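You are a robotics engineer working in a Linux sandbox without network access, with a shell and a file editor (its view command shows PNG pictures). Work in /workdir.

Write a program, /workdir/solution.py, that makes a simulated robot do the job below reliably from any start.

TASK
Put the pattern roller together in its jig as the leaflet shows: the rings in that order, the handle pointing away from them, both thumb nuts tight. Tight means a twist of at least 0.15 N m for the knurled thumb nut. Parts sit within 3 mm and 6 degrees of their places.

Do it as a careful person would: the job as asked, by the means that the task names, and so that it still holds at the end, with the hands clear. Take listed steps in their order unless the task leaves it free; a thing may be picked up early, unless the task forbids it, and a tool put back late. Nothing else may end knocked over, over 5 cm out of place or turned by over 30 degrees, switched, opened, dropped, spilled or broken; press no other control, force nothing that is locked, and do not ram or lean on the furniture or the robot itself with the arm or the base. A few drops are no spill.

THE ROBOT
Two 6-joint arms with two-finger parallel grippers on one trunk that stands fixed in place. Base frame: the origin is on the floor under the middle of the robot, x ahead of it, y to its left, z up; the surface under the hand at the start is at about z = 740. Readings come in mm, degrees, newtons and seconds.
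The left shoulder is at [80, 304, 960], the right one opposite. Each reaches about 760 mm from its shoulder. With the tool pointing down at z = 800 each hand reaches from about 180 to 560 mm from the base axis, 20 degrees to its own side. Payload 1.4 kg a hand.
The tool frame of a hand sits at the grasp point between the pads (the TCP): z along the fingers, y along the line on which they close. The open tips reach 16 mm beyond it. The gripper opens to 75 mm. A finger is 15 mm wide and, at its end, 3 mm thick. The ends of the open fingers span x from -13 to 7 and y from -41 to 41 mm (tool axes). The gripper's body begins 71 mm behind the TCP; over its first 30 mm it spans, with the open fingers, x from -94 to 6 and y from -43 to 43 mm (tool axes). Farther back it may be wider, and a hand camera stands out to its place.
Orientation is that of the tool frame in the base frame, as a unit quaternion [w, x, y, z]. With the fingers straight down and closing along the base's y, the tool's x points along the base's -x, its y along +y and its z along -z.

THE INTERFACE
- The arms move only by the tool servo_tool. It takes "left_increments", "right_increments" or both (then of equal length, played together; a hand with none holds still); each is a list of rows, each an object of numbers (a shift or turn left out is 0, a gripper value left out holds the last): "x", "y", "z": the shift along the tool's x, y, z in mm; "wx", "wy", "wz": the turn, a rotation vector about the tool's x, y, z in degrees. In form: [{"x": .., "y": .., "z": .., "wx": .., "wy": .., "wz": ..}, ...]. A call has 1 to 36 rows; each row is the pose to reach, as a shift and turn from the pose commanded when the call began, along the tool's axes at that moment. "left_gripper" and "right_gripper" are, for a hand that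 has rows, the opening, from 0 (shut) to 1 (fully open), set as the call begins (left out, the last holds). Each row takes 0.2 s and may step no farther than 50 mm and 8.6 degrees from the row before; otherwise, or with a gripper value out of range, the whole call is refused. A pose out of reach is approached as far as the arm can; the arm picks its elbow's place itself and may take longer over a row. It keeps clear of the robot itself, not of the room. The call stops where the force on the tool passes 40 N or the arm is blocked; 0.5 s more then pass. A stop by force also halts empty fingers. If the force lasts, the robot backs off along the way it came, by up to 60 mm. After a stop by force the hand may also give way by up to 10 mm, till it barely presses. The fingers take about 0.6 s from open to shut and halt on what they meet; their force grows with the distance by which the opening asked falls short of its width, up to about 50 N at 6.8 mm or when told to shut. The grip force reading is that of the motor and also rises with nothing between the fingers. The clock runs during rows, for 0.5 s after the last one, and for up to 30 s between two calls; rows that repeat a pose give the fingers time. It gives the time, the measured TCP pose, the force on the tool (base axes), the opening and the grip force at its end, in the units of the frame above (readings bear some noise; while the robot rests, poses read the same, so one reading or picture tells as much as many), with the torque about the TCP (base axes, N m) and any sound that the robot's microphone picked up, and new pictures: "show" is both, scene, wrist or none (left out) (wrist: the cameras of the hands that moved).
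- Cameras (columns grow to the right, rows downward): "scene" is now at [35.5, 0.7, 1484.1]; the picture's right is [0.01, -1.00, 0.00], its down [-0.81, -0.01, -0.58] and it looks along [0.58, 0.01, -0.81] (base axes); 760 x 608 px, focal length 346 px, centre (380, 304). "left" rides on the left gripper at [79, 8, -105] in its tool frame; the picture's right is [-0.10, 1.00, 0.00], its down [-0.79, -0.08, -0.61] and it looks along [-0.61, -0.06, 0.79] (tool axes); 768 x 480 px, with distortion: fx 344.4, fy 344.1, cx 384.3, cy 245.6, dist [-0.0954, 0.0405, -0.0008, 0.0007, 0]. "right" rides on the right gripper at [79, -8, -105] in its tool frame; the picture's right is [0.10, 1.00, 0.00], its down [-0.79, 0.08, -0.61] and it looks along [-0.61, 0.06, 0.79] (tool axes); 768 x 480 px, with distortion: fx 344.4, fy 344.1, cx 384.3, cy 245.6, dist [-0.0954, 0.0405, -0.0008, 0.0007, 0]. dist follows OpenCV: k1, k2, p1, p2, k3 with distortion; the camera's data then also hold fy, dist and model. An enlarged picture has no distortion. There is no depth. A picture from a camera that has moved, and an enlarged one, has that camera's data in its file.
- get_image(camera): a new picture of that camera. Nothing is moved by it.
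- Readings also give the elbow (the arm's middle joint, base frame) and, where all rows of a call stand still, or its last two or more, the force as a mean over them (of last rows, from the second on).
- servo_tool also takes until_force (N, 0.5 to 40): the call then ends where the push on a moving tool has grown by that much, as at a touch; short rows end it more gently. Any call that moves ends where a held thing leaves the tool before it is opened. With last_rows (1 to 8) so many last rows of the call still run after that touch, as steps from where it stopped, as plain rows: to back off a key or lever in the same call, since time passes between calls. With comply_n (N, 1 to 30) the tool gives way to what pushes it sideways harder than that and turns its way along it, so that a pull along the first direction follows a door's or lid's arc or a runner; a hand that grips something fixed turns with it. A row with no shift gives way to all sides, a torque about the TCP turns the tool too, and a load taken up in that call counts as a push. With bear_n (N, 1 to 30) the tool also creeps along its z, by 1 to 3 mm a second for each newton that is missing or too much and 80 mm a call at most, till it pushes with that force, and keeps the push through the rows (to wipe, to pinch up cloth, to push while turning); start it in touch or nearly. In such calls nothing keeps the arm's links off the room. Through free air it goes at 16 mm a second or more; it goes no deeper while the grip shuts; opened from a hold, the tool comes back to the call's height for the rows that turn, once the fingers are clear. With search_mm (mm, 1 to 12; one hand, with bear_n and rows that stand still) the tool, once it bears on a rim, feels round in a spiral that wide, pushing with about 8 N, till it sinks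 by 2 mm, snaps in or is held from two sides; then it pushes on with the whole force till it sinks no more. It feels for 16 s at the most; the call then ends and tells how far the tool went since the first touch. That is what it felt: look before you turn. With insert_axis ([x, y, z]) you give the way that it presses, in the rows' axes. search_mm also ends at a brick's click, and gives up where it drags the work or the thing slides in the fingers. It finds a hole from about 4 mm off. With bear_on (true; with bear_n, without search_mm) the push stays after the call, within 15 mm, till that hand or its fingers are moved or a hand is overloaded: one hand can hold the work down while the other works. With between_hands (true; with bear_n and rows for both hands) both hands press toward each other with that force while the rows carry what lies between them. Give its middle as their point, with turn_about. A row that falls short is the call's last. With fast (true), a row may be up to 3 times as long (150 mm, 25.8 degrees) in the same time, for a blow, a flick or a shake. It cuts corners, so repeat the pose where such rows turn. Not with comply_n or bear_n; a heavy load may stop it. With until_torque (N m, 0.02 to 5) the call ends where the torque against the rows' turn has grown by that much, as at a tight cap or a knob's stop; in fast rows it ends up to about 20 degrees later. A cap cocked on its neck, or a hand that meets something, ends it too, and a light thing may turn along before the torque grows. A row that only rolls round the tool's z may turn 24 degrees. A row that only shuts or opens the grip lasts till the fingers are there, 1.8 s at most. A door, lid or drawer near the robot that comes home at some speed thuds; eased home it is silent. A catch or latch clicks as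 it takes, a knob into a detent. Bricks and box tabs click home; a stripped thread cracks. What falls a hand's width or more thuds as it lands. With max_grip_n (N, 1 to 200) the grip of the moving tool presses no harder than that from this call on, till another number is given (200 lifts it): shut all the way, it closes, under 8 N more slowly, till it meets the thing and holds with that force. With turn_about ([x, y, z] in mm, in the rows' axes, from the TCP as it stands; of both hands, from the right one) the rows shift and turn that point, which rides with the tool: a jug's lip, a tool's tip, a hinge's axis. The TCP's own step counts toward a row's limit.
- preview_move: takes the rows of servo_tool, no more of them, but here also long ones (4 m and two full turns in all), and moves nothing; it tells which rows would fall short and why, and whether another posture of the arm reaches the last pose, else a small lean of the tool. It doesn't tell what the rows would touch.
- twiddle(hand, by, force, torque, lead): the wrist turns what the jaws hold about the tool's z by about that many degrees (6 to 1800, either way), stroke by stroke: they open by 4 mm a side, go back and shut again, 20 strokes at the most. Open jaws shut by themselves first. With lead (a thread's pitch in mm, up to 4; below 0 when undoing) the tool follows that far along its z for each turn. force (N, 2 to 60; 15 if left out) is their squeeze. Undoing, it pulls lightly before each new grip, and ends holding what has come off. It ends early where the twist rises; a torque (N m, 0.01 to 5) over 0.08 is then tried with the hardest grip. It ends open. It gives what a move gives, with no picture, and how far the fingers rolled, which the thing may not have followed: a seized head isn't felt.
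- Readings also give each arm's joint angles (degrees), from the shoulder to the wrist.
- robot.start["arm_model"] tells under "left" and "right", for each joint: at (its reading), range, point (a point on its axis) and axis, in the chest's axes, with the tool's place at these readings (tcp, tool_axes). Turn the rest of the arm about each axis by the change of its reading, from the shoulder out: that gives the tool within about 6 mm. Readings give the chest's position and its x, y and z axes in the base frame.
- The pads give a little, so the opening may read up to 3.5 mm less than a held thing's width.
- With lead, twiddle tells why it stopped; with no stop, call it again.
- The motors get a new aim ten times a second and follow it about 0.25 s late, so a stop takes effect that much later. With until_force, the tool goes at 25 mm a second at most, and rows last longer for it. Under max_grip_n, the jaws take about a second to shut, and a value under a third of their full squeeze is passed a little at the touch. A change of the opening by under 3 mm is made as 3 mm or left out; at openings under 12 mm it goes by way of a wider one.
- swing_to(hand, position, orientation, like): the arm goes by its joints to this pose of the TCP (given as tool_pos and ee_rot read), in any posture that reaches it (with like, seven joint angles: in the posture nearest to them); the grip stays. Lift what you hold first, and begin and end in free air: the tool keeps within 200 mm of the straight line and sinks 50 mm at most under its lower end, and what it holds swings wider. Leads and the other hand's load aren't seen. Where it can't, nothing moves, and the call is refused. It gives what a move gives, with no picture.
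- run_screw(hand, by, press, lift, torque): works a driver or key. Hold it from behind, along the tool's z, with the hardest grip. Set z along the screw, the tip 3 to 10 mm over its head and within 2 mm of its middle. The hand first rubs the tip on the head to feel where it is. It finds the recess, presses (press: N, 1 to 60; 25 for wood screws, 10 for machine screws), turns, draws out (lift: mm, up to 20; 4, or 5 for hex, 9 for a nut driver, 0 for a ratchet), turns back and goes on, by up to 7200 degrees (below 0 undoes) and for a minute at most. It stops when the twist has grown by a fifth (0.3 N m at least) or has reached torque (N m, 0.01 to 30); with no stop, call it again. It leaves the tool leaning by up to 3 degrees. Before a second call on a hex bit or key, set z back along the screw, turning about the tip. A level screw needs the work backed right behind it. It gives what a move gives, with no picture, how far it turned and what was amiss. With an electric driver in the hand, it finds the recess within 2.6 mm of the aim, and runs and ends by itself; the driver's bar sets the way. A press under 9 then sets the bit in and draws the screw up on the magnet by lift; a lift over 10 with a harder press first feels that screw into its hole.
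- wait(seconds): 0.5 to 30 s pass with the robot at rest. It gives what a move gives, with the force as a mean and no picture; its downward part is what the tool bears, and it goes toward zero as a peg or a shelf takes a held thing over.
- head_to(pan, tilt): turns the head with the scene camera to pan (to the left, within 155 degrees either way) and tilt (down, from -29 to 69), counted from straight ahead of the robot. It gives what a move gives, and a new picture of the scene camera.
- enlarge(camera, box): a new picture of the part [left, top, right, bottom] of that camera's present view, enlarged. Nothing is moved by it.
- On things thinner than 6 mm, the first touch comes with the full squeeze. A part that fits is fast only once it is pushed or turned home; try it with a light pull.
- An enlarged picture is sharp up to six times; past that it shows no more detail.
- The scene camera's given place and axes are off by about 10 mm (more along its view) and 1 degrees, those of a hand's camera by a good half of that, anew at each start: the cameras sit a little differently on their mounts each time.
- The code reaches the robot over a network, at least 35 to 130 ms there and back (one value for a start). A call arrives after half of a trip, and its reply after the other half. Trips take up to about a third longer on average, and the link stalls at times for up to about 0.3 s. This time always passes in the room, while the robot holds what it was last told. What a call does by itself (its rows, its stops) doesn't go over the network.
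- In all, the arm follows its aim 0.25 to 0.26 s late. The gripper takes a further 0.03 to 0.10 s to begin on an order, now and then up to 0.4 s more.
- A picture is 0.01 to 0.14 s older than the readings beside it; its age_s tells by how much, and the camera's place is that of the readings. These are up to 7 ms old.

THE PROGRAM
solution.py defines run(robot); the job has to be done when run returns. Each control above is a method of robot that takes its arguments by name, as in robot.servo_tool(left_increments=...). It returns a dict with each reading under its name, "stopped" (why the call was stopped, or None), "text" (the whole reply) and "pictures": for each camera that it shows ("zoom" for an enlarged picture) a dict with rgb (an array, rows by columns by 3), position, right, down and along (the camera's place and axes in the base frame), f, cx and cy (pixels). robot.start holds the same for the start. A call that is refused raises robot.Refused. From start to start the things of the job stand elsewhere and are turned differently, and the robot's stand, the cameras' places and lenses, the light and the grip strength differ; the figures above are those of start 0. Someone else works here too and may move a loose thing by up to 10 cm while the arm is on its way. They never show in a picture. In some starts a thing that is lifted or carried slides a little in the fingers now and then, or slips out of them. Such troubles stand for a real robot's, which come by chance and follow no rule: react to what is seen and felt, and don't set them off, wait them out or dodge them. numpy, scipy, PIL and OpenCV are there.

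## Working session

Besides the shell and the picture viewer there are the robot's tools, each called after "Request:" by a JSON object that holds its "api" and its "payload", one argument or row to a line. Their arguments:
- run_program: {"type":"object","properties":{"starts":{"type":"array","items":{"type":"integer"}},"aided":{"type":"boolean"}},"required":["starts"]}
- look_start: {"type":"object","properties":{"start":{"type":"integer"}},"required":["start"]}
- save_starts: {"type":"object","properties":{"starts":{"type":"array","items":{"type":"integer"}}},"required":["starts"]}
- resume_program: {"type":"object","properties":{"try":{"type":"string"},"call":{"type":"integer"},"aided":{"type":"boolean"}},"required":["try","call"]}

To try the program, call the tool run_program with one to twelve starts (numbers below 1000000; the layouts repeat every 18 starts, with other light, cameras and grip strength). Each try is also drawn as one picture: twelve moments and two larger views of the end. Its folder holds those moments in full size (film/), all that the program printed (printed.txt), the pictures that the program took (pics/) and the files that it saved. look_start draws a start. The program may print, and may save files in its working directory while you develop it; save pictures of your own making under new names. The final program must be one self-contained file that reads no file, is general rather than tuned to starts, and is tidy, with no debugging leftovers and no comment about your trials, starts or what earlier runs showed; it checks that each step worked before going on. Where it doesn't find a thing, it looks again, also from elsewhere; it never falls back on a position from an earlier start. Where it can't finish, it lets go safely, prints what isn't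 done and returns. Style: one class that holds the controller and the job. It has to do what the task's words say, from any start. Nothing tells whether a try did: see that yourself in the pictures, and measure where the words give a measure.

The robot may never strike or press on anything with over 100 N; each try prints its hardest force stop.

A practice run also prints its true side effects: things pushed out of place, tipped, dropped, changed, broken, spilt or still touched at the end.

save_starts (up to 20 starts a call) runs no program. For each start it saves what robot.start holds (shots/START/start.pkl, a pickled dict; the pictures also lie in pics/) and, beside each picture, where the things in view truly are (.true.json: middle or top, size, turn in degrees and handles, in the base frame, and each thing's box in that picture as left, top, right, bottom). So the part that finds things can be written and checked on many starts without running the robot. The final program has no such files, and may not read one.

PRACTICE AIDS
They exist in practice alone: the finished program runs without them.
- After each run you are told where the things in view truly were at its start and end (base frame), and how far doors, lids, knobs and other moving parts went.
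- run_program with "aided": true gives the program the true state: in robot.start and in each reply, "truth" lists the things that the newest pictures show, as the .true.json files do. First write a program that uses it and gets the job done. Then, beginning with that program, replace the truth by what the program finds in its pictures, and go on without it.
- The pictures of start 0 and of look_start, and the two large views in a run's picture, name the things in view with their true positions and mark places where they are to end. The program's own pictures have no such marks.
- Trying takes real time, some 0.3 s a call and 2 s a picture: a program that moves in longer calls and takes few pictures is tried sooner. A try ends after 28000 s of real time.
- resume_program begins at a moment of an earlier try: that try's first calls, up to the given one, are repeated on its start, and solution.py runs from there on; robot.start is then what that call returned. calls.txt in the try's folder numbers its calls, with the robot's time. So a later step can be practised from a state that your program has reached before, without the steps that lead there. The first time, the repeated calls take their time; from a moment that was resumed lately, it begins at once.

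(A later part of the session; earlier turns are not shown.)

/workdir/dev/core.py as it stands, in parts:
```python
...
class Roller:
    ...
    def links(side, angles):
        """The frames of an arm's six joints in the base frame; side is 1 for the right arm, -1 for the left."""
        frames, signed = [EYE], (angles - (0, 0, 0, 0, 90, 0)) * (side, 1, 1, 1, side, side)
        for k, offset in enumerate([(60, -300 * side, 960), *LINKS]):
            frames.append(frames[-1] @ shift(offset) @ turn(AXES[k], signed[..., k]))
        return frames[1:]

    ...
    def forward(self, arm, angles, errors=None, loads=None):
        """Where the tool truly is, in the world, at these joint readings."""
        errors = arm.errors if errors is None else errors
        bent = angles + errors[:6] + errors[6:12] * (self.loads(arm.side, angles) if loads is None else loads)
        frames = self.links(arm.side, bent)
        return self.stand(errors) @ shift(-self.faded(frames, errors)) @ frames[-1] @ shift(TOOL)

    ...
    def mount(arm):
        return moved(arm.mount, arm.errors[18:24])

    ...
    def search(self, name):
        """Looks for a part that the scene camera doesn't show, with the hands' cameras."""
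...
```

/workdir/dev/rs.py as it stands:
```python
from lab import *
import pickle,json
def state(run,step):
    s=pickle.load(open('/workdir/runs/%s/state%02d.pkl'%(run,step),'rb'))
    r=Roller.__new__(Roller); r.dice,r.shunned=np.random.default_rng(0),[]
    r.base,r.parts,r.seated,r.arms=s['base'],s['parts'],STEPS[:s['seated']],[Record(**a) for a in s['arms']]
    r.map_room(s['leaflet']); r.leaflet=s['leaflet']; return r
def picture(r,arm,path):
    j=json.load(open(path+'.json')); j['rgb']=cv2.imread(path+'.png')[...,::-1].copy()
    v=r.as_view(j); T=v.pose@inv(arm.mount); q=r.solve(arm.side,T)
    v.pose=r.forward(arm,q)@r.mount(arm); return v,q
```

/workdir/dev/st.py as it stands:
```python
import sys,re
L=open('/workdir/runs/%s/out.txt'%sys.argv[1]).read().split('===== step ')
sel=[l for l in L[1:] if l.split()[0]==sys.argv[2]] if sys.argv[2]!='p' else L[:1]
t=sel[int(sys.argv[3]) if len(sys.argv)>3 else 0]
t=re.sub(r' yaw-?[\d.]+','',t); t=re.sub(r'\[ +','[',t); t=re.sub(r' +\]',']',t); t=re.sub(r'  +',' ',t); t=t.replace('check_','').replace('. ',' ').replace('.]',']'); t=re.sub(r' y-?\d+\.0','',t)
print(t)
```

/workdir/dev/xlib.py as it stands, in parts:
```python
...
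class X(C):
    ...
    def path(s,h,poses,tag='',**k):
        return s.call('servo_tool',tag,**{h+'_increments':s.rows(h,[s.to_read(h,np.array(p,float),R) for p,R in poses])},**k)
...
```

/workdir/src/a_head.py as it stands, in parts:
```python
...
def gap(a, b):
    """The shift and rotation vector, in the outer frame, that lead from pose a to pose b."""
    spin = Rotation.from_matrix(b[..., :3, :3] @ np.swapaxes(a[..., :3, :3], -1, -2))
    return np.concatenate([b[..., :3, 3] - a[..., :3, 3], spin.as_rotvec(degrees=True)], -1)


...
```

View /workdir/pics/m.png

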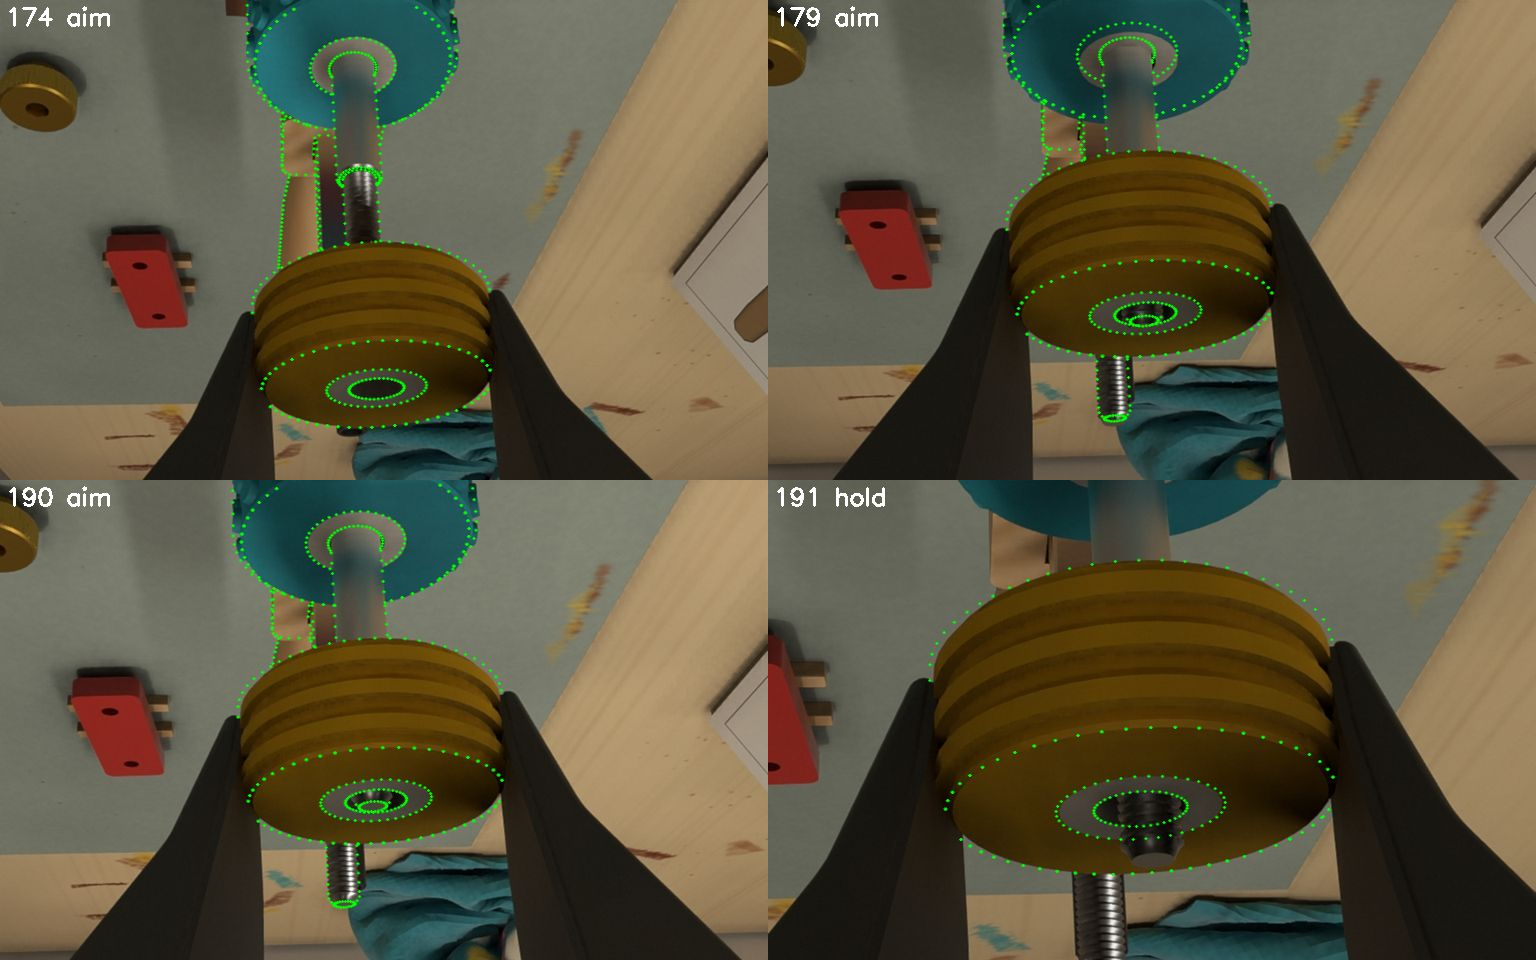

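```bash
cd /workdir && cat > dev/sb.py <<'E'
import sys,re,glob,numpy as np
np.set_printoptions(precision=2,suppress=True,linewidth=200)
f=lambda p,x: np.array(re.search(p+r'\[([^\]]*)\]',x).group(1).split(),float)
R=[];S=[]
for d in sorted(sum((glob.glob('/workdir/runs/%s_start*'%a) for a in sys.argv[1:]),[])):
    for l in open(d+'/out.txt').read().split('===== step ')[1:]:
        k=int(l.split()[0]); kind=['bush','sleeve','ring','ring','ring','handle','ring','ring','ring','bush','sleeve','plate','nut','nut'][k]
        y0={'sleeve':-25,'handle':-25,'plate':0}.get(kind,25 if k!=13 else -25); half={'bush':4.05,'sleeve':22.2,'ring':8.05,'handle':12,'plate':4,'nut':7}[kind]
        h=None; last=None; E=[]
        for x in l.split('\n'):
            if 'travel' in x: h,le=map(float,re.search(r' h(\S+) l(\S+)',x).groups())
            if h is None: continue
            a=np.radians(h); M=np.array([[np.cos(a),np.sin(a),0],[-np.sin(a),np.cos(a),0],[0,0,1]])
            if 'check_aim' in x and '!!' not in x:
                last=f('aim: ',x)
                if 'TRUE' in x: E.append(M@(f('TRUE ',x)-last)); hl=h,le
            if 'SINK' in x and last is not None:
                p=f('SINK ',x); rim=141.8 if last[2]-half>135 else 120.8
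                S.append((kind,rim,*(M@(last-(0,y0,0)))[:2],*(M@(p-last))[:2],p[2]-half<rim-2.2)); last=None
        if E: R.append((kind,k,*np.mean(E,0),*hl))
for kind in ('bush','sleeve','ring','plate','nut'):
    E=np.array([r[1:] for r in R if r[0]==kind])
    if len(E): print(kind,len(E),'true-believed along/across/z',E[:,1:4].mean(0),E[:,1:4].std(0))
    if kind=='ring':
        for k in (2,3,4,6,7,8): print('  ',k,E[E[:,0]==k,1],E[E[:,0]==k,1:4].mean(0))
for kind in ('bush','sleeve','ring','handle','plate','nut'):
  for rim in (141.8,120.8):
    A=np.array([s[2:] for s in S if s[0]==kind and s[1]==rim],float)
    if len(A): ok=A[:,4]>0; print(kind,rim,ok.sum(),'of',len(A),'ok at',A[ok,:4].mean(0),A[ok,:4].std(0),'failed at',A[~ok,:4].mean(0) if (~ok).any() else '')
E
python dev/sb.py 026
```

```text
bush 14 true-believed along/across/z [ 0.03  0.15 -0.21] [0.27 0.19 0.45]
sleeve 14 true-believed along/across/z [-0.37 -0.05 -0.34] [0.43 0.29 0.52]
ring 52 true-believed along/across/z [-0.35  0.18  0.1 ] [0.55 0.37 0.48]
   2 [-0.15 -1.95 -0.92 -0.2  -0.07 -0.09 -0.85 -0.58 -0.47 -0.09] [-0.54  0.07  0.15]
   3 [-0.88 -0.32 -0.5  -0.06  0.03  0.4  -0.7  -0.22 -0.39] [-0.29  0.16  0.09]
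   4 [ 0.18  0.44 -1.63  0.3  -0.56 -0.6  -0.6  -0.36 -0.22] [-0.34  0.32  0.26]
   6 [-0.6  -0.54  0.47 -0.02 -0.31  0.22 -1.47  0.34] [-0.24  0.19  0.04]
   7 [-0.87  0.48 -0.38 -0.03 -1.07 -0.88  0.42 -0.86  0.16] [-0.34  0.08  0.03]
   8 [-1.47  0.02 -0.02 -0.3   0.13 -0.88  0.1 ] [-0.35  0.29  0.01]
plate 5 true-believed along/across/z [ 0.04  0.08 -0.25] [0.62 0.29 0.22]
nut 10 true-believed along/across/z [-0.25  0.13  0.54] [0.56 0.4  0.36]
bush 141.8 17 of 17 ok at [ 0.3   0.01 -0.52 -0.03] [0.28 0.34 0.71 0.57] failed at 
bush 120.8 14 of 20 ok at [ 0.08  0.29 -0.1  -0.39] [0.45 0.41 0.76 0.57] failed at [-0.15 -0.16  1.21  0.32]
sleeve 141.8 17 of 19 ok at [ 0.14 -0.02 -0.46  0.08] [0.64 0.38 0.78 0.7 ] failed at [ 0.16 -0.81 -0.05  0.93]
sleeve 120.8 18 of 26 ok at [ 0.16 -0.02 -0.29 -0.07] [0.5  0.41 0.9  0.6 ] failed at [-0.13 -0.01  1.17  0.1 ]
ring 141.8 52 of 52 ok at [ 0.06  0.06 -0.27 -0.35] [0.43 0.39 0.59 0.72] failed at 
ring 120.8 51 of 175 ok at [ 0.11 -0.03  0.07 -0.04] [0.58 0.39 0.62 0.61] failed at [-0.03  0.03  0.36  0.18]
handle 141.8 8 of 8 ok at [ 0.05 -0.06 -0.03  0.28] [0.39 0.37 0.51 0.38] failed at 
handle 120.8 8 of 9 ok at [ 0.13  0.05 -0.44 -0.16] [0.36 0.37 0.73 0.47] failed at [0.2 0.3 0.6 0.4]
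plate 141.8 6 of 8 ok at [-0.02  0.1   0.1   0.09] [0.57 0.43 1.32 0.84] failed at [ 0.09 -0.3   0.45 -0.1 ]
nut 141.8 10 of 13 ok at [ 0.12 -0.02  0.02  0.  ] [0.47 0.37 0.69 0.76] failed at [ 0.01  0.14  0.29 -0.47]
```

```bash
cd /workdir/dev && cat > t32.py <<'E'
from rs import *
import os
A=[]
for d in sorted(glob.glob('/workdir/runs/026_*')):
    f=sorted(glob.glob(d+'/state*.pkl'))[-1]; r=state(os.path.basename(d),int(f[-6:-4]))
    for a in r.arms:
        for (q0,_,_),(q,cam,w) in zip(a.sights[5:],a.sights[6:]):
            T=cam@inv(r.mount(a)); g=gap(r.forward(a,q),T); F=r.links(a.side,q); t=F[0][:3,1]*a.side
            A.append((q[0]-q0[0],g[:3]@t,g[:3]@F[0][:3,0],g[2],T[2,3],a.side))
A=np.array(A)
for lo,hi in (-200,-30),(-30,-10),(-10,-2),(-2,2),(2,10),(10,30),(30,200):
    for nm,m in ('pick',A[:,4]<130),('seat',A[:,4]>130):
        B=A[(A[:,0]>lo)&(A[:,0]<=hi)&m]
        if len(B): print(lo,hi,nm,len(B),B[:,1:4].mean(0),B[:,1:4].std(0), np.histogram(B[:,1],np.arange(-2.25,2.3,.5))[0])
E
python t32.py
```

```text
-200 -30 pick 25 [-0.15  0.04 -0.  ] [1.09 0.46 0.51] [1 2 4 4 2 6 3 1 1]
-200 -30 seat 4 [-1.07  0.31  0.2 ] [0.56 0.14 0.37] [1 1 0 2 0 0 0 0 0]
-30 -10 pick 41 [0.02 0.01 0.22] [0.88 0.41 0.38] [ 0  3  4  7 14  5  6  1  0]
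-30 -10 seat 18 [-1.16 -0.03  0.08] [0.71 0.31 0.53] [3 4 4 4 2 0 0 0 0]
-10 -2 pick 10 [0.28 0.09 0.15] [0.97 0.32 0.44] [0 0 2 1 4 0 1 1 1]
-10 -2 seat 8 [-0.29 -0.06 -0.14] [0.66 0.41 0.5 ] [0 1 1 2 2 2 0 0 0]
-2 2 pick 13 [-0.1  -0.1   0.08] [0.34 0.26 0.38] [ 0  0  1  1 10  1  0  0  0]
-2 2 seat 9 [-0.37  0.22  0.1 ] [0.44 0.38 0.48] [0 0 2 3 4 0 0 0 0]
2 10 pick 5 [0.6  0.2  0.05] [0.56 0.24 0.35] [0 0 0 1 0 2 2 0 0]
2 10 seat 12 [ 0.24  0.02 -0.38] [0.66 0.43 0.43] [0 0 1 0 6 4 0 0 1]
10 30 pick 19 [-0.08 -0.08  0.31] [0.58 0.29 0.44] [0 0 3 4 5 5 2 0 0]
10 30 seat 35 [ 0.55  0.09 -0.05] [0.85 0.31 0.47] [0 0 2 4 8 8 4 7 1]
30 200 pick 8 [ 0.09  0.16 -0.07] [0.84 0.31 0.7 ] [0 0 2 1 1 2 1 1 0]
30 200 seat 24 [0.93 0.16 0.04] [0.5  0.34 0.44] [ 0  0  0  1  2  4 11  5  1]
```

```bash
cd /workdir; python dev/st.py 026_start7 5 | cut -c1-170 | uniq -c | head -30; python dev/st.py 026_start0 10 | cut -c1-170 | sed -n '2p;9,24p'
```

```text
      1 5 handle time 438.1 real 892 TRUE [0 0 71] t0
      1  plan handle right q0.62 open 37 [71.9 -174.5 22.9] h5 l14 r-15 to [-2 -146.4 12] ax[0 0]
      1  travel left to [-253.5 480.3 270.6] h0 l-0 r0 pace [36 36 36]
      1  travel right to [56.5 -162.1 74.2] h5 l14 r-15 pace [36 36 36]
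      1  449.6 take_bearings: right True off [-0.4 2.1 0 0 -0.2 0.1] bias [0.8 1.7 0.4] q3 59 v [0 0 0] [89]
      1  449.6 inspect: handle [36.2 -179.2 12] ax[0 -0] moved [-0 -0 -0 0 0 -0.1] #133 TRUE [87 -175 12] t0 [94]
      1  452.1 inspect: handle [36.5 -177.3 12] ax[-0 -0] moved [0.2 2 0 0 -0 0.2] #134 TRUE [87 -175 12] t0 [94]
      1  457.2 hold: slid [-0.8 -1.6 -0.8 -0.1] w 20.4 F [-1 -0 -1] #135 TRUE [88 -176 36] t2 [98]
      1  457.2 pick: True [94 94 98]
      1  457.2 !! lay_down: there is no place to lay it down []
      1  457.2 !! fetch: there is no place to lay it down [89 94.2 94 97.5]
      1  457.2 !! install: there is no place to lay it down [89 94.2 94 97.5]
      1  459.4 !! lay_down: there is no place to lay it down []
      1  463.8 !! lay_down: there is no place to lay it down []
      1  467.9 !! lay_down: there is no place to lay it down []
      1 real 937
      1 
 plan sleeve right q0.85 open 33 [64 -313.5 34.8] h4 l40 r-0 
 695.5 pick: True [98 100 93]
 travel right to [30 -6.9 185.4] h20 l40 r0 pace [26 36 36]
 700.9 take_bearings: right True off [2.7 -0.9 1.5 0.1 -0.1 -0.2] bias [0.4 -0 1.1] q3 55 v [0 0 0] [87]
 700.9 aim: [2.7 -26.9 176.1] ax[0.4 0.2] corr [-0.5 -0.3 1.5] slid [-0.3 0.1 0.4 0.3] F [-4 -5 -2] #244 TRUE [3 -27 175] t0 [86 90]
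 702.8 aim: [-0.8 -26.1 163.3] ax[0.2 0.4] corr [-0.7 -0.4 0.3] slid [0 0 0 0] F [5 5 1] #245 TRUE [-1 -26 162] t0 [89 96]
 704.0 aim: [0.7 -24.5 169.3] ax[-0.2 -0] corr [-0.3 -0.5 1.3] slid [0 0 -0 -0.1] F [-0 -0 -0] #246 TRUE [1 -25 168] t0 [90 90]
 705.3 aim: [-0.6 -25.8 166.8] ax[-0 0.1] corr [-1.1 -0.5 0.7] slid [-0 -0 -0 -0] F [3 4 0] #247 TRUE [0 -26 165] t0 [91 94]
 706.6 aim: [0.7 -24.6 169.3] ax[-0.1 -0.1] corr [-0.8 -0 1.3] slid [0 -0 0 0.1] F [-3 -2 -1] #248 TRUE [1 -25 168] t1 [89 90]
 709.2 hold: SINK [-0.2 -25.1 159.8] ax[-0.2 0] slid [0.1 0 -0.2 -0.1] w 17.0 F [2 2 0] #249 TRUE [0 -25 158] t0 [92]
 710.9 hold: SINK [-0.3 -25.1 153.7] ax[-0.2 0.1] slid [-0 -0 0 0] w 17.0 F [2 1 0] #250 TRUE [0 -25 152] t0 [92]
 712.3 aim: [-0 -25.3 147.7] ax[-0.1 -0.1] corr [-1.1 -0.3 1.6] slid [-0 -0 0.1 0.1] F [1 2 0] #251 TRUE [0 -25 146] t0 [90 92]
 714.8 hold: SINK [-0.7 -24.7 139.2] ax[0.2 0.1] slid [0.1 0 -0.1 -0.1] w 17.0 F [-0 0 1] #252 TRUE [0 -25 138] t0 [93]
 716.4 hold: SINK [-0.5 -25.1 132.8] ax[0.2 0.1] slid [0 0 -0 -0.1] w 17.0 F [-3 -3 -1] #253 TRUE [0 -25 131] t0 [97]
 release at [29.4 -7 144.3] h20 l40 r-0 [34.5 -5.1 132.8] ax[0.2 0.1]
 719.9 find_on_rod: 3.0570581704738515 score 0.82 at seat 0.77 median 0.31 #254 TRUE [1 -25 99] t2 [45 44 41]
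 plan sleeve right q0.84 open 33 [35 -9.4 113.2] h90 l45 r0 
```

```bash
cd /workdir && ls && wc -l src/* && cat build.sh && ls runs | tail -30 && nproc
```

```text
__pycache__
build.sh
dev
pics
runs
shots
solution.py
src
src_v4
src_v5
start0
  124 src/a_head.py
  123 src/b_models.py
  174 src/c_vision.py
   72 src/d_scene.py
  161 src/e_parts.py
  183 src/f_arm.py
  184 src/g_plan.py
  134 src/h_move.py
  137 src/i_look.py
  141 src/j_work.py
   72 src/k_nuts.py
   95 src/y_main.py
  122 src/z_debug.py
 1722 total
#!/bin/bash
# build.sh [debug|final] ; build.sh resume TRY STEP [extra.py]
cd /workdir
cat src/[a-y]_*.py > solution.py
[ "$1" = final ] && exit
cat src/z_debug.py >> solution.py
if [ "$1" = resume ]; then python - "$2" "$3" <<'P'
import sys,pickle,base64,zlib
raw=open('/workdir/runs/%s/state%02d.pkl'%(sys.argv[1],int(sys.argv[2])),'rb').read(); t=pickle.loads(raw)['time']
open('/workdir/solution.py','a').write('RESUME = %r\n'%base64.b64encode(zlib.compress(raw)))
c=[l.split() for l in open('/workdir/runs/%s/calls.txt'%sys.argv[1])]
print('time',t,[x for x in c if x[3]=='servo_tool' and float(x[1])<=t+.11][-2:])
P
[ -n "$4" ] && cat "$4" >> solution.py
fi
python -m py_compile solution.py
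if [ "$1" = debug ] && [ -n "$2" ]; then cat "$2" >> solution.py; python -m py_compile solution.py; fi
011_start33
011_start34
011_start35
012_start3
013_start5
014_start2
014_start5
015_start5
016_start5
017_start5
018_start5
019_start5
020_start5
021_start5
022_start5
023_start5
024_start19
024_start21
024_start25
024_start27
024_start5
026_start0
026_start1
026_start14
026_start2
026_start3
026_start4
026_start7
026_start8
026_start9
2
```

```bash
cd /workdir && cat src/a_head.py src/b_models.py src/j_work.py
```

```text
"""Puts the pattern roller together in its jig.

Lengths are mm, angles degrees, poses 4 x 4 matrices. The world frame is the project board's: its origin
is the middle of the board's top, x points away from the robot and z up. A part's z runs along its hole.
"""
from types import SimpleNamespace as Record

import cv2
import numpy as np
from numpy.linalg import inv, norm
from scipy.optimize import least_squares
from scipy.spatial import ConvexHull
from scipy.spatial.transform import Rotation

EYE = np.eye(4)
UP = np.array([0., 0., 1.])


def turn(axis, angle):
    """Turns about x, y or z (0, 1 or 2) by one angle or an array of them."""
    angle = np.radians(angle)
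    i, j = (axis + 1) % 3, (axis + 2) % 3
    pose = np.tile(EYE, np.shape(angle) + (1, 1))
    pose[..., i, i] = pose[..., j, j] = np.cos(angle)
    pose[..., j, i] = np.sin(angle)
    pose[..., i, j] = -np.sin(angle)
    return pose


def shift(*offset):
    """Shifts by a vector, an array of vectors, or x, y and z."""
    offset = np.asarray(offset[0] if len(offset) == 1 else offset, float)
    pose = np.tile(EYE, offset.shape[:-1] + (1, 1))
    pose[..., :3, 3] = offset
    return pose


def nudge(step, pivot=(0, 0, 0)):
    """Shifts the pivot by step[:3] and turns about it by the rotation vector step[3:]."""
    pose = EYE.copy()
    pose[:3, :3] = Rotation.from_rotvec(step[3:], degrees=True).as_matrix()
    pose[:3, 3] = step[:3] + pivot - pose[:3, :3] @ pivot
    return pose


def gap(a, b):
    """The shift and rotation vector, in the outer frame, that lead from pose a to pose b."""
    spin = Rotation.from_matrix(b[..., :3, :3] @ np.swapaxes(a[..., :3, :3], -1, -2))
    return np.concatenate([b[..., :3, 3] - a[..., :3, 3], spin.as_rotvec(degrees=True)], -1)


def moved(pose, step):
    return nudge(step, pose[:3, 3]) @ pose


def carry(pose, points):
    return points @ np.swapaxes(pose[..., :3, :3], -1, -2) + pose[..., None, :3, 3]


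def unit(vector):
    return vector / (norm(vector, axis=-1, keepdims=True) + 1e-12)


def loop(z, half_x, half_y=None, corner=0., at=(0, 0), sides=40):
    """A level circle, or a level rectangle with rounded corners."""
    if half_y is None:
        half_y = corner = half_x
    else:
        sides = 16 if corner else 4
    angle = (np.arange(sides) + .5) * 2 * np.pi / sides
    ray = np.c_[np.cos(angle), np.sin(angle)]
    flat = np.sign(ray) * [half_x - corner, half_y - corner] + corner * ray / np.cos(np.pi / sides) ** .67
    return np.c_[flat + at, np.full(sides, float(z))]


def lathe(*profile, **options):
    return np.vstack([loop(z, radius, **options) for z, radius in profile])


def block(low, high, half_x, half_y, corner=0., at=(0, 0), bevel=0.):
    levels = ((low, bevel), (low + bevel, 0), (high - bevel, 0), (high, bevel))
    return np.vstack([loop(z, half_x - cut, half_y - cut, corner and corner - cut, at) for z, cut in levels])


def shape(solids, marks=(), step=2.5, trust=1.):
    """A union of convex solids, cut up into short edges whose weight is the trust.

    Marks are further edges: (loop, 1 on top or -1 beneath, weight)."""
    edges, planes = [], []
    for points in solids:
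        hull = ConvexHull(points)
        planes.append(np.unique(hull.equations.round(5), axis=0))
        for face, neighbours in enumerate(hull.neighbors):
            for corner, other in enumerate(neighbours):
                one, two = hull.equations[[face, other], :3]
                if face < other and one @ two < .9999:
                    crease = one @ two < (.8 if max(abs(one[2]), abs(two[2])) > .999 else .45)
                    edges.append((*points[np.delete(hull.simplices[face], corner)], one, two, crease, trust))
    for points, side, weight in marks:
        edges += [(a, b, side * UP, side * UP, True, weight) for a, b in zip(points, np.roll(points, 1, 0))]
    pieces = [np.r_[a + (b - a) * (k + .5) / count, unit(b - a), one, two, crease, weight * norm(b - a) / count]
              for a, b, one, two, crease, weight in edges
              for count in [int(np.ceil(norm(b - a) / step))] for k in range(count)]
    pieces, corners = np.array(pieces), np.vstack(solids or [points for points, _, _ in marks])
    skin = np.vstack([corners, pieces[:, :3]])
    balls = [np.r_[points.mean(0), norm(points - points.mean(0), axis=1).max()] for points in solids]
    return Record(planes=planes, balls=np.array(balls), corners=corners, solids=solids,
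                  skin=skin[np.unique((skin / 3).round(), axis=0, return_index=True)[1]],
                  point=pieces[:, :3], along=pieces[:, 3:6], faces=pieces[:, 6:12].reshape(-1, 2, 3),
                  crease=pieces[:, 12] > 0, weight=pieces[:, 13])


def depth(form, points):
    """How far points lie outside a shape; below zero inside."""
    return np.min([(points @ planes[:, :3].T + planes[:, 3]).max(-1) for planes in form.planes], 0)


def crust(form, spacing):
    """Points all over a shape's surface."""
    low, high = form.corners.min(0), form.corners.max(0)
    grid = np.stack(np.meshgrid(*map(np.arange, low + .1, high, [1.5] * 3)), -1).reshape(-1, 3)
    outside = depth(form, grid)
    points = np.vstack([form.corners, grid[(outside < 0) & (outside > -1.6)]])
    return np.vstack([form.corners, points[np.unique((points / spacing).round(), axis=0, return_index=True)[1]]])


# The work: heights above the board, and the parts' shapes. The board's own height is a first guess.
BOARD_HEIGHT, TABLE, FOOT, SHOULDER, TIP = 752., -12., 8., 120.8, 141.8
JIG = shift(35, 20, 0)
ROUND_ROD, SQUARE_ROD = 25., -25.
ROD_ENDS = carry(JIG, np.array([(0, y, z) for y in (-33, 33) for z in (100, TIP + 3)]))
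LYING = turn(1, 90)


def both_faces(half, loops):
    return [(points + side * half * UP, side, weight) for side in (1, -1) for points, weight in loops]


BOARD_TOP = shape([block(-.01, 0, 150, 380)], step=10)
BOARD = shape([block(TABLE + .5, 0, 149.5, 379.3)], step=8)
BENCH = shape([block(TABLE - 30, TABLE, 400, 600, at=(185, 0))], step=100)
FITTINGS = shape([block(0, FOOT - .15, 27.4, 52.4, at=JIG[:2, 3])]
                 + [block(0, 5, 20, 3, at=(-35, y)) for y in (-188, -212)]
                 + [lathe((0, 3.5), (14, 3.5), at=(90, y), sides=16) for y in (-200, -260)])
FRAME = shape([lathe((FOOT, 3.97), (SHOULDER - .4, 3.97), (SHOULDER, 3.6), at=(0, ROUND_ROD), sides=32),
               block(FOOT, SHOULDER - .7, 3.9, 3.9, at=(0, SQUARE_ROD))]
              + [lathe((SHOULDER - drop, 2.96), (TIP - 1.4, 2.96), (TIP, 2), at=(0, y), sides=24)
                 for y, drop in ((ROUND_ROD, 0), (SQUARE_ROD, .7))],
              [(loop(FOOT, 13, 38, 4), 1, 1)], step=2)
RING = shape([lathe((-8.05, 18.3), (-6.9, 19.6), (6.9, 19.6), (8.05, 18.3), sides=56)],
             both_faces(8.05, [(loop(0, 18.3, sides=56), 1), (loop(0, 7.98), 3), (loop(0, 4.42), 3)]), trust=.4)
BUSH = shape([lathe((-4.05, 10.4), (-3.35, 11), (3.35, 11), (4.05, 10.4))], both_faces(4.05, [(loop(0, 4.75), 2)]), step=1.5)
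SLEEVE = shape([lathe((-22.2, 8.46), (-21.55, 8.95), (21.55, 8.95), (22.2, 8.46))], both_faces(22.2, [(loop(0, 6.25), 1)]))
NUT = shape([lathe((-2.8, 11.9), (-1.5, 12.25), (5.7, 12.25), (7.05, 11.4)), lathe((-7, 7.1), (-2.8, 7.1))],
            both_faces(7.05, [(loop(0, 3.64), 2)]), step=1.5)
PLATE = shape([block(-4, 4, 38, 13.05, 4.2)], both_faces(4, [(loop(0, 3.3, at=(x, 0), sides=24), 2) for x in (25, -25)]))
HANDLE = shape([block(-12, 12, 12.05, 12.05, 3.2),
                carry(LYING, lathe((12, 7.5), (45, 11), (85, 12), (108, 10.4), (114, 5.1), sides=32))],
               both_faces(12, [(loop(0, 4.32, 4.32), 2)]))


# The hand, in the tool's frame. A finger's inner face is at y = 0.
FINGER_LINE = np.array([(-55.1, 2.5, -38), (-6.7, 0, 15.4), (6, 0, 16), (6, 3.1, 17.2), (6.3, 7.8, -10.7),
                        (6.4, 22, -45)])
FINGER_CUTS = [[(x, y, z) for x in (6.5, front) for y in (0, thick)]
               for z, front, thick in ((16, -7, 3), (-11, -31, 8), (-45, -69, 22), (-58, -94, 28), (-71, -94, 30))]
FINGER_LINES = {side: shape([], [(FINGER_LINE * (1, side, 1), -1, 1)], step=1.) for side in (1, -1)}
FINGERS = {side: shape([np.array(cuts) * (1, side, 1) for cuts in (FINGER_CUTS[0] + FINGER_CUTS[1],
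                                                                   sum(FINGER_CUTS[1:], []))]) for side in (1, -1)}
PALM = shape([block(-101, -71, 51, 46, at=(-44, 0)), lathe((-205, 36), (-101, 32), at=(-44, 0), sides=12),
              block(-137, -113, 48, 18, at=(28, 0)), carry(shift(79, 0, -105) @ turn(1, -37.5), block(-30, 0, 18, 27))])
FINGER_CRUST, PALM_CRUST = crust(FINGERS[1], 5), crust(PALM, 8)

# The arm: offsets from joint to joint, the joints' axes and ranges, and (link, kg, centre) of its masses.
LINKS = np.array([(20., 0, 0), (0, 0, 264), (-60, 0, 245), (0, 0, 74), (0, 0, 0)])
AXES, TOOL = (2, 1, 1, 1, 0, 2), np.array([44.2, 0, 166.3])
LOWEST, HIGHEST = np.array([-148, -88, 25, -88, 2, -118]), np.array([173, 118, 175, 88, 178, 118])
MASSES = [(1, 1.4, (0, 0, 132)), (2, 1., (-30, 0, 122)), (3, .45, (0, 0, 50)), (4, .4, (0, 0, 20)), (5, .7, (5, 0, 70))]
# Its errors: joint offsets, joint sag per N m, the stand's pose, the camera's mount, and the part of the stand's
# shift that fades near full stretch, where it would take the elbow more than the fading turn.
USUAL_ERRORS = np.r_[np.zeros(6), 0, .04, .05, .7, .9, 1.2, np.zeros(15)]
ERROR_SPREAD = np.r_[.5, .7, 1.2, 2, 2, 3.5, .01, .1, .3, .4, .5, 1, np.repeat([12, 1, 6, .5, 12], 3)]
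FADING_TURN = np.radians(8)
# The play between the first joint's motor and its link, either way.
BACKLASH = .13

# What the hands keep out of: the things at the table's ends and, in the base frame, the robot.
CLUTTER = shape([block(TABLE, 105, 200, 120, at=(260, y)) for y in (-535, 535)], step=500)
TRUNK = shape([block(700, 880, 150, 600), lathe((700, 70), (1500, 70), sides=12)]
              + [lathe((700, 92), (1080, 92), at=(60, y), sides=12) for y in (-300, 300)], step=500)
MARGINS = np.array([2., 4, 7, 12, 22])
CELL, FLOOR_PLAN = 1.5, np.mgrid[-600:460:1.5, -700:700:1.5].astype(np.float32)
PARKED = np.array([-35, -1.5, 97, 84.5, 90, -35])
PAD, STANDOFF, GRIP_FORCE = np.array([-.5, 0, 6]), 55., 30.


def kind(form, colour, count, width, rests, leans=(), holds=None, twins=None):
    """What is known of a kind of part.

    Rests and leans are how it may lie, holds the frames on whose y the fingers close across its width,
    twins the turns that make no difference to it."""
    spins = turn(2, np.arange(0, 360, 10))
    return Record(form=form, colour=colour, count=count, width=width, rests=rests, leans=leans,
                  half=form.corners[:, 2].max(), round=holds is None, holds=spins if holds is None else np.array(holds),
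                  twins=np.array([*spins, *spins @ FLIP] if twins is None else twins))


FLIP, ABOUT_TURN = turn(0, 180), turn(2, 180)
AROUND, HALF_AROUND = np.arange(0, 360, 30), np.arange(0, 180, 15)
DISC_RESTS = [EYE, *turn(2, HALF_AROUND) @ LYING]
DISC_LEANS = [*turn(2, AROUND) @ turn(1, 18), *turn(2, AROUND) @ turn(1, 35)]
KINDS = {
    'teal ring': kind(RING, 'teal', 2, 40, DISC_RESTS, DISC_LEANS),
    'pink ring': kind(RING, 'pink', 2, 40, DISC_RESTS, DISC_LEANS),
    'yellow ring': kind(RING, 'yellow', 2, 40, DISC_RESTS, DISC_LEANS),
    'sleeve': kind(SLEEVE, 'black', 2, 18, DISC_RESTS),
    'plate': kind(PLATE, 'red', 1, 26, [*turn(2, np.arange(0, 180, 6)), *turn(2, np.arange(0, 180, 10)) @ turn(0, 90)],
                  holds=[shift(x, 0, 0) @ way for x in (0, -12, 12, -24, 24) for way in (EYE, ABOUT_TURN)],
                  twins=[EYE, FLIP, ABOUT_TURN, FLIP @ ABOUT_TURN]),
    'handle': kind(HANDLE, 'wood', 1, 22, [pose @ turn(0, roll) for pose in turn(2, np.arange(0, 360, 6)) for roll in (0, 90)],
                   holds=[shift(x, 0, 0) @ turn(0, roll) @ way for x in (38, 58) for roll in HALF_AROUND
                          for way in (EYE, ABOUT_TURN)], twins=[EYE, FLIP]),
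    'nut': kind(NUT, 'brass', 2, 24, [EYE, FLIP, *turn(2, np.arange(0, 360, 20)) @ LYING],
                [*turn(2, AROUND) @ turn(1, 30), *turn(2, AROUND) @ turn(1, 150)], twins=turn(2, np.arange(0, 360, 10))),
    'bush': kind(BUSH, 'white', 2, 22, DISC_RESTS, DISC_LEANS),
}


def step_of(index, name, y, z):
    """A step of the leaflet: a part's seat, the rims that its underside passes, and where it is let go."""
    half = KINDS[name].half
    rims = [rim for rim in (TIP, SHOULDER) if rim > z - half + 5]
    drop = {'handle': 1., 'plate': 3., 'nut': 7.}.get(name) or np.clip(SHOULDER - 10 + half - z, 3.5, 50)
    return Record(index=index, name=name, pose=JIG @ shift(0, y, z) @ turn(2, -90), rims=rims, drop=drop)


STEPS = [step_of(index, *seat) for index, seat in enumerate([
    ('bush', ROUND_ROD, 12), ('sleeve', SQUARE_ROD, 30), ('teal ring', ROUND_ROD, 24), ('yellow ring', ROUND_ROD, 40),
    ('pink ring', ROUND_ROD, 56), ('handle', SQUARE_ROD, 64), ('pink ring', ROUND_ROD, 72), ('teal ring', ROUND_ROD, 88),
    ('yellow ring', ROUND_ROD, 104), ('bush', ROUND_ROD, 116), ('sleeve', SQUARE_ROD, 98), ('plate', 0, 124.5),
    ('nut', ROUND_ROD, 135.5), ('nut', SQUARE_ROD, 135.5)])]
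# Where to feel for a hole, along and across the camera's line of sight.
FEELERS = [(0, 0), (0, 0), (0, 0), (-.5, 0), (.5, 0), (0, 0), (-1, 0), (1, 0), (0, .5), (0, -.5), (-1.5, 0), (1.5, 0)]
# The twist that the nuts are tightened with, in N m, and the fingers' opening between two strokes.
TIGHT, NUT_OPENING = .3, 33.



    # ---------------------------------------------------------------- handling the parts

    def pick(self, plan):
        """Takes up a part as planned. Tells whether it did; if not, the plan no longer fits."""
        arm, part, planned = plan.arm, plan.part, plan.part.pose
        self.grip(arm, plan.opening)
        if not self.go_to(arm, planned @ plan.grasp @ shift(0, 0, -STANDOFF), planned @ plan.grasp):
            return False
        self.take_bearings(arm)
        for back, tolerance, pace in (16, 1.5, 10), (0, .8, 5):
            self.inspect(arm, part)
            if norm(gap(planned, part.pose) * (1, 1, 1, .6, .6, .6)) > 7:
                return False
            self.reach(arm, part.pose @ plan.grasp @ shift(0, 0, -back), tolerance, pace)
        before = inv(self.tool(arm)) @ self.measure(arm, part)[0] if 'ring' in part.name else None
        self.grip(arm, 0, 45 if part.name == 'handle' else GRIP_FORCE)
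        if abs(self.width(arm) - KINDS[part.name].width + 1.5) > 4:
            self.release(arm, plan.opening)
            raise RuntimeError('the fingers missed it')
        arm.held = Record(name=part.name, pose=inv(plan.grasp), squash=EYE)
        self.parts = [other for other in self.parts if other is not part]
        if before is not None:
            self.gauge_squash(arm, before)
        self.lift(arm)
        self.check_hold(arm)
        return True

    def on_rod(self, pose):
        """Whether a part's hole is over one of the rods."""
        return min(norm(pose[:2, 3] - JIG[:2, 3] - (0, y)) for y in (ROUND_ROD, 0, SQUARE_ROD)) < 5

    def lift(self, arm):
        pose = self.tool(arm) @ arm.held.pose
        rise = TIP + 8 + KINDS[arm.held.name].half - pose[2, 3] if self.on_rod(pose) else 25
        self.glide(arm, shift(0, 0, rise) @ self.tool(arm), 6.)

    def release(self, arm, opening):
        """Opens the fingers and draws them back. Gives the part that they held."""
        part = arm.held and Record(name=arm.held.name, pose=self.tool(arm) @ arm.held.pose)
        arm.held = None
        self.parts += [part] if part else []
        self.grip(arm, opening)
        self.glide(arm, self.tool(arm) @ shift(0, 0, -STANDOFF))
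        return part

    def lay_down(self, arm, spots):
        """Lays the held part on the best of the spots."""
        opening, tools = KINDS[arm.held.name].width + 10, spots @ inv(arm.held.pose)
        for _ in range(min(6, len(spots))):
            quality = self.rate_picks(arm, tools, opening, self.relief())
            tool = tools[quality.argmax()]
            if quality.any() and self.go_to(arm, shift(0, 0, 25) @ tool, tool):
                break
        else:
            raise RuntimeError('there is no place to lay it down')
        self.take_bearings(arm)
        self.reach(arm, shift(0, 0, .5) @ tool, 1.5, 5.)
        self.inspect(arm, self.release(arm, opening))

    def relay(self, plan):
        if self.pick(plan):
            self.lay_down(plan.arm, plan.spot[None])

    def fetch(self, step):
        """Takes up a part for the step, first laying it elsewhere if it can't go to its seat from where it is."""
        for _ in range(8):
            if not any(part.name == step.name for part in self.parts):
                self.search(step.name)
            parts = [part for part in self.parts if part.name == step.name]
            parts = [part for part in parts if self.on_rod(part.pose)] or parts
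            plan = max((self.plan_direct(part, step) for part in parts), key=lambda plan: plan.quality)
            if plan.quality < .2:
                detour = max((self.plan_relay(part, step) for part in parts), key=lambda plan: plan.quality)
                if detour.quality > 1.5 * plan.quality:
                    self.relay(detour)
                    continue
            if not plan.quality:
                raise RuntimeError('no hand can take it to its seat')
            if self.pick(plan):
                return plan.arm
        raise RuntimeError('it could not be taken up')

    def thread(self, arm, step):
        """Leads the held part over its rod, feeling for the hole at the stud's tip and shoulder, and lets go."""
        known = KINDS[step.name]
        lowest = step.pose[2, 3] - known.half + step.drop

        def holding(underside, aside=(0, 0)):
            tool = shift(0, 0, underside + known.half - seat[2, 3]) @ seat @ inv(arm.held.pose)
            return shift(aside[0] * np.cross(tool[:3, 1], UP) + aside[1] * tool[:3, 1]) @ tool

        def height():
            return (self.tool(arm) @ arm.held.pose)[2, 3] - known.half

        def line_up(underside, aside):
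            for _ in range(4):
                self.glide(arm, holding(underside, aside), 5.)
                self.check_aim(arm, anchor)
                if norm(gap(self.tool(arm), holding(underside, aside)) * (1, 1, .4, .3, .3, .3)) < .9:
                    break

        def sink(underside, aside, pace):
            levels = np.linspace(height(), max(underside, lowest), 8)
            self.follow(arm, self.joint_path(arm, [holding(level, aside) for level in levels]), pace, pushing=True)
            self.check_hold(arm)
            return height() < levels[-1] + 2.3

        for _ in range(6):
            quality = self.rate_seats(arm, step, inv(arm.held.pose)[None], self.relief())[0]
            seat = step.pose @ known.twins[quality.argmax()]
            if quality.any() and self.go_to(arm, holding(TIP + 10), holding(lowest)):
                break
        else:
            raise RuntimeError("it can't be seated as it is held")
        self.take_bearings(arm)
        anchor = arm.bias
        self.check_aim(arm, anchor)
        for rim in step.rims:
            for aside in FEELERS:
                line_up(rim + 3.5, aside)
                if sink(rim - 4.5, aside, 1.5) and (lowest > rim - 7 or sink(rim - 10, aside, 2.5)):
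                    break
            else:
                raise RuntimeError("it won't go over the rod")
        for _ in range(10):
            if height() < lowest + 2.3:
                break
            if not sink(height() - (12 if step.name == 'handle' else 25), (0, 0), 4.):
                self.glide(arm, holding(height() + 3), 4.)
                self.take_bearings(arm)
        self.check_seat(arm, self.release(arm, known.width + 8), step)

    def check_seat(self, arm, part, step):
        """Finds how far down its rod the part has gone."""
        corners = carry(part.pose, KINDS[step.name].form.corners)
        view = self.close_view(arm, step.name, step.pose, corners)
        pose = self.find_on_rod(view, step, self.world(part)[1:] + self.fingers(arm))
        if pose is None:
            raise RuntimeError('it is not to be seen on its rod')
        part.pose = pose
```

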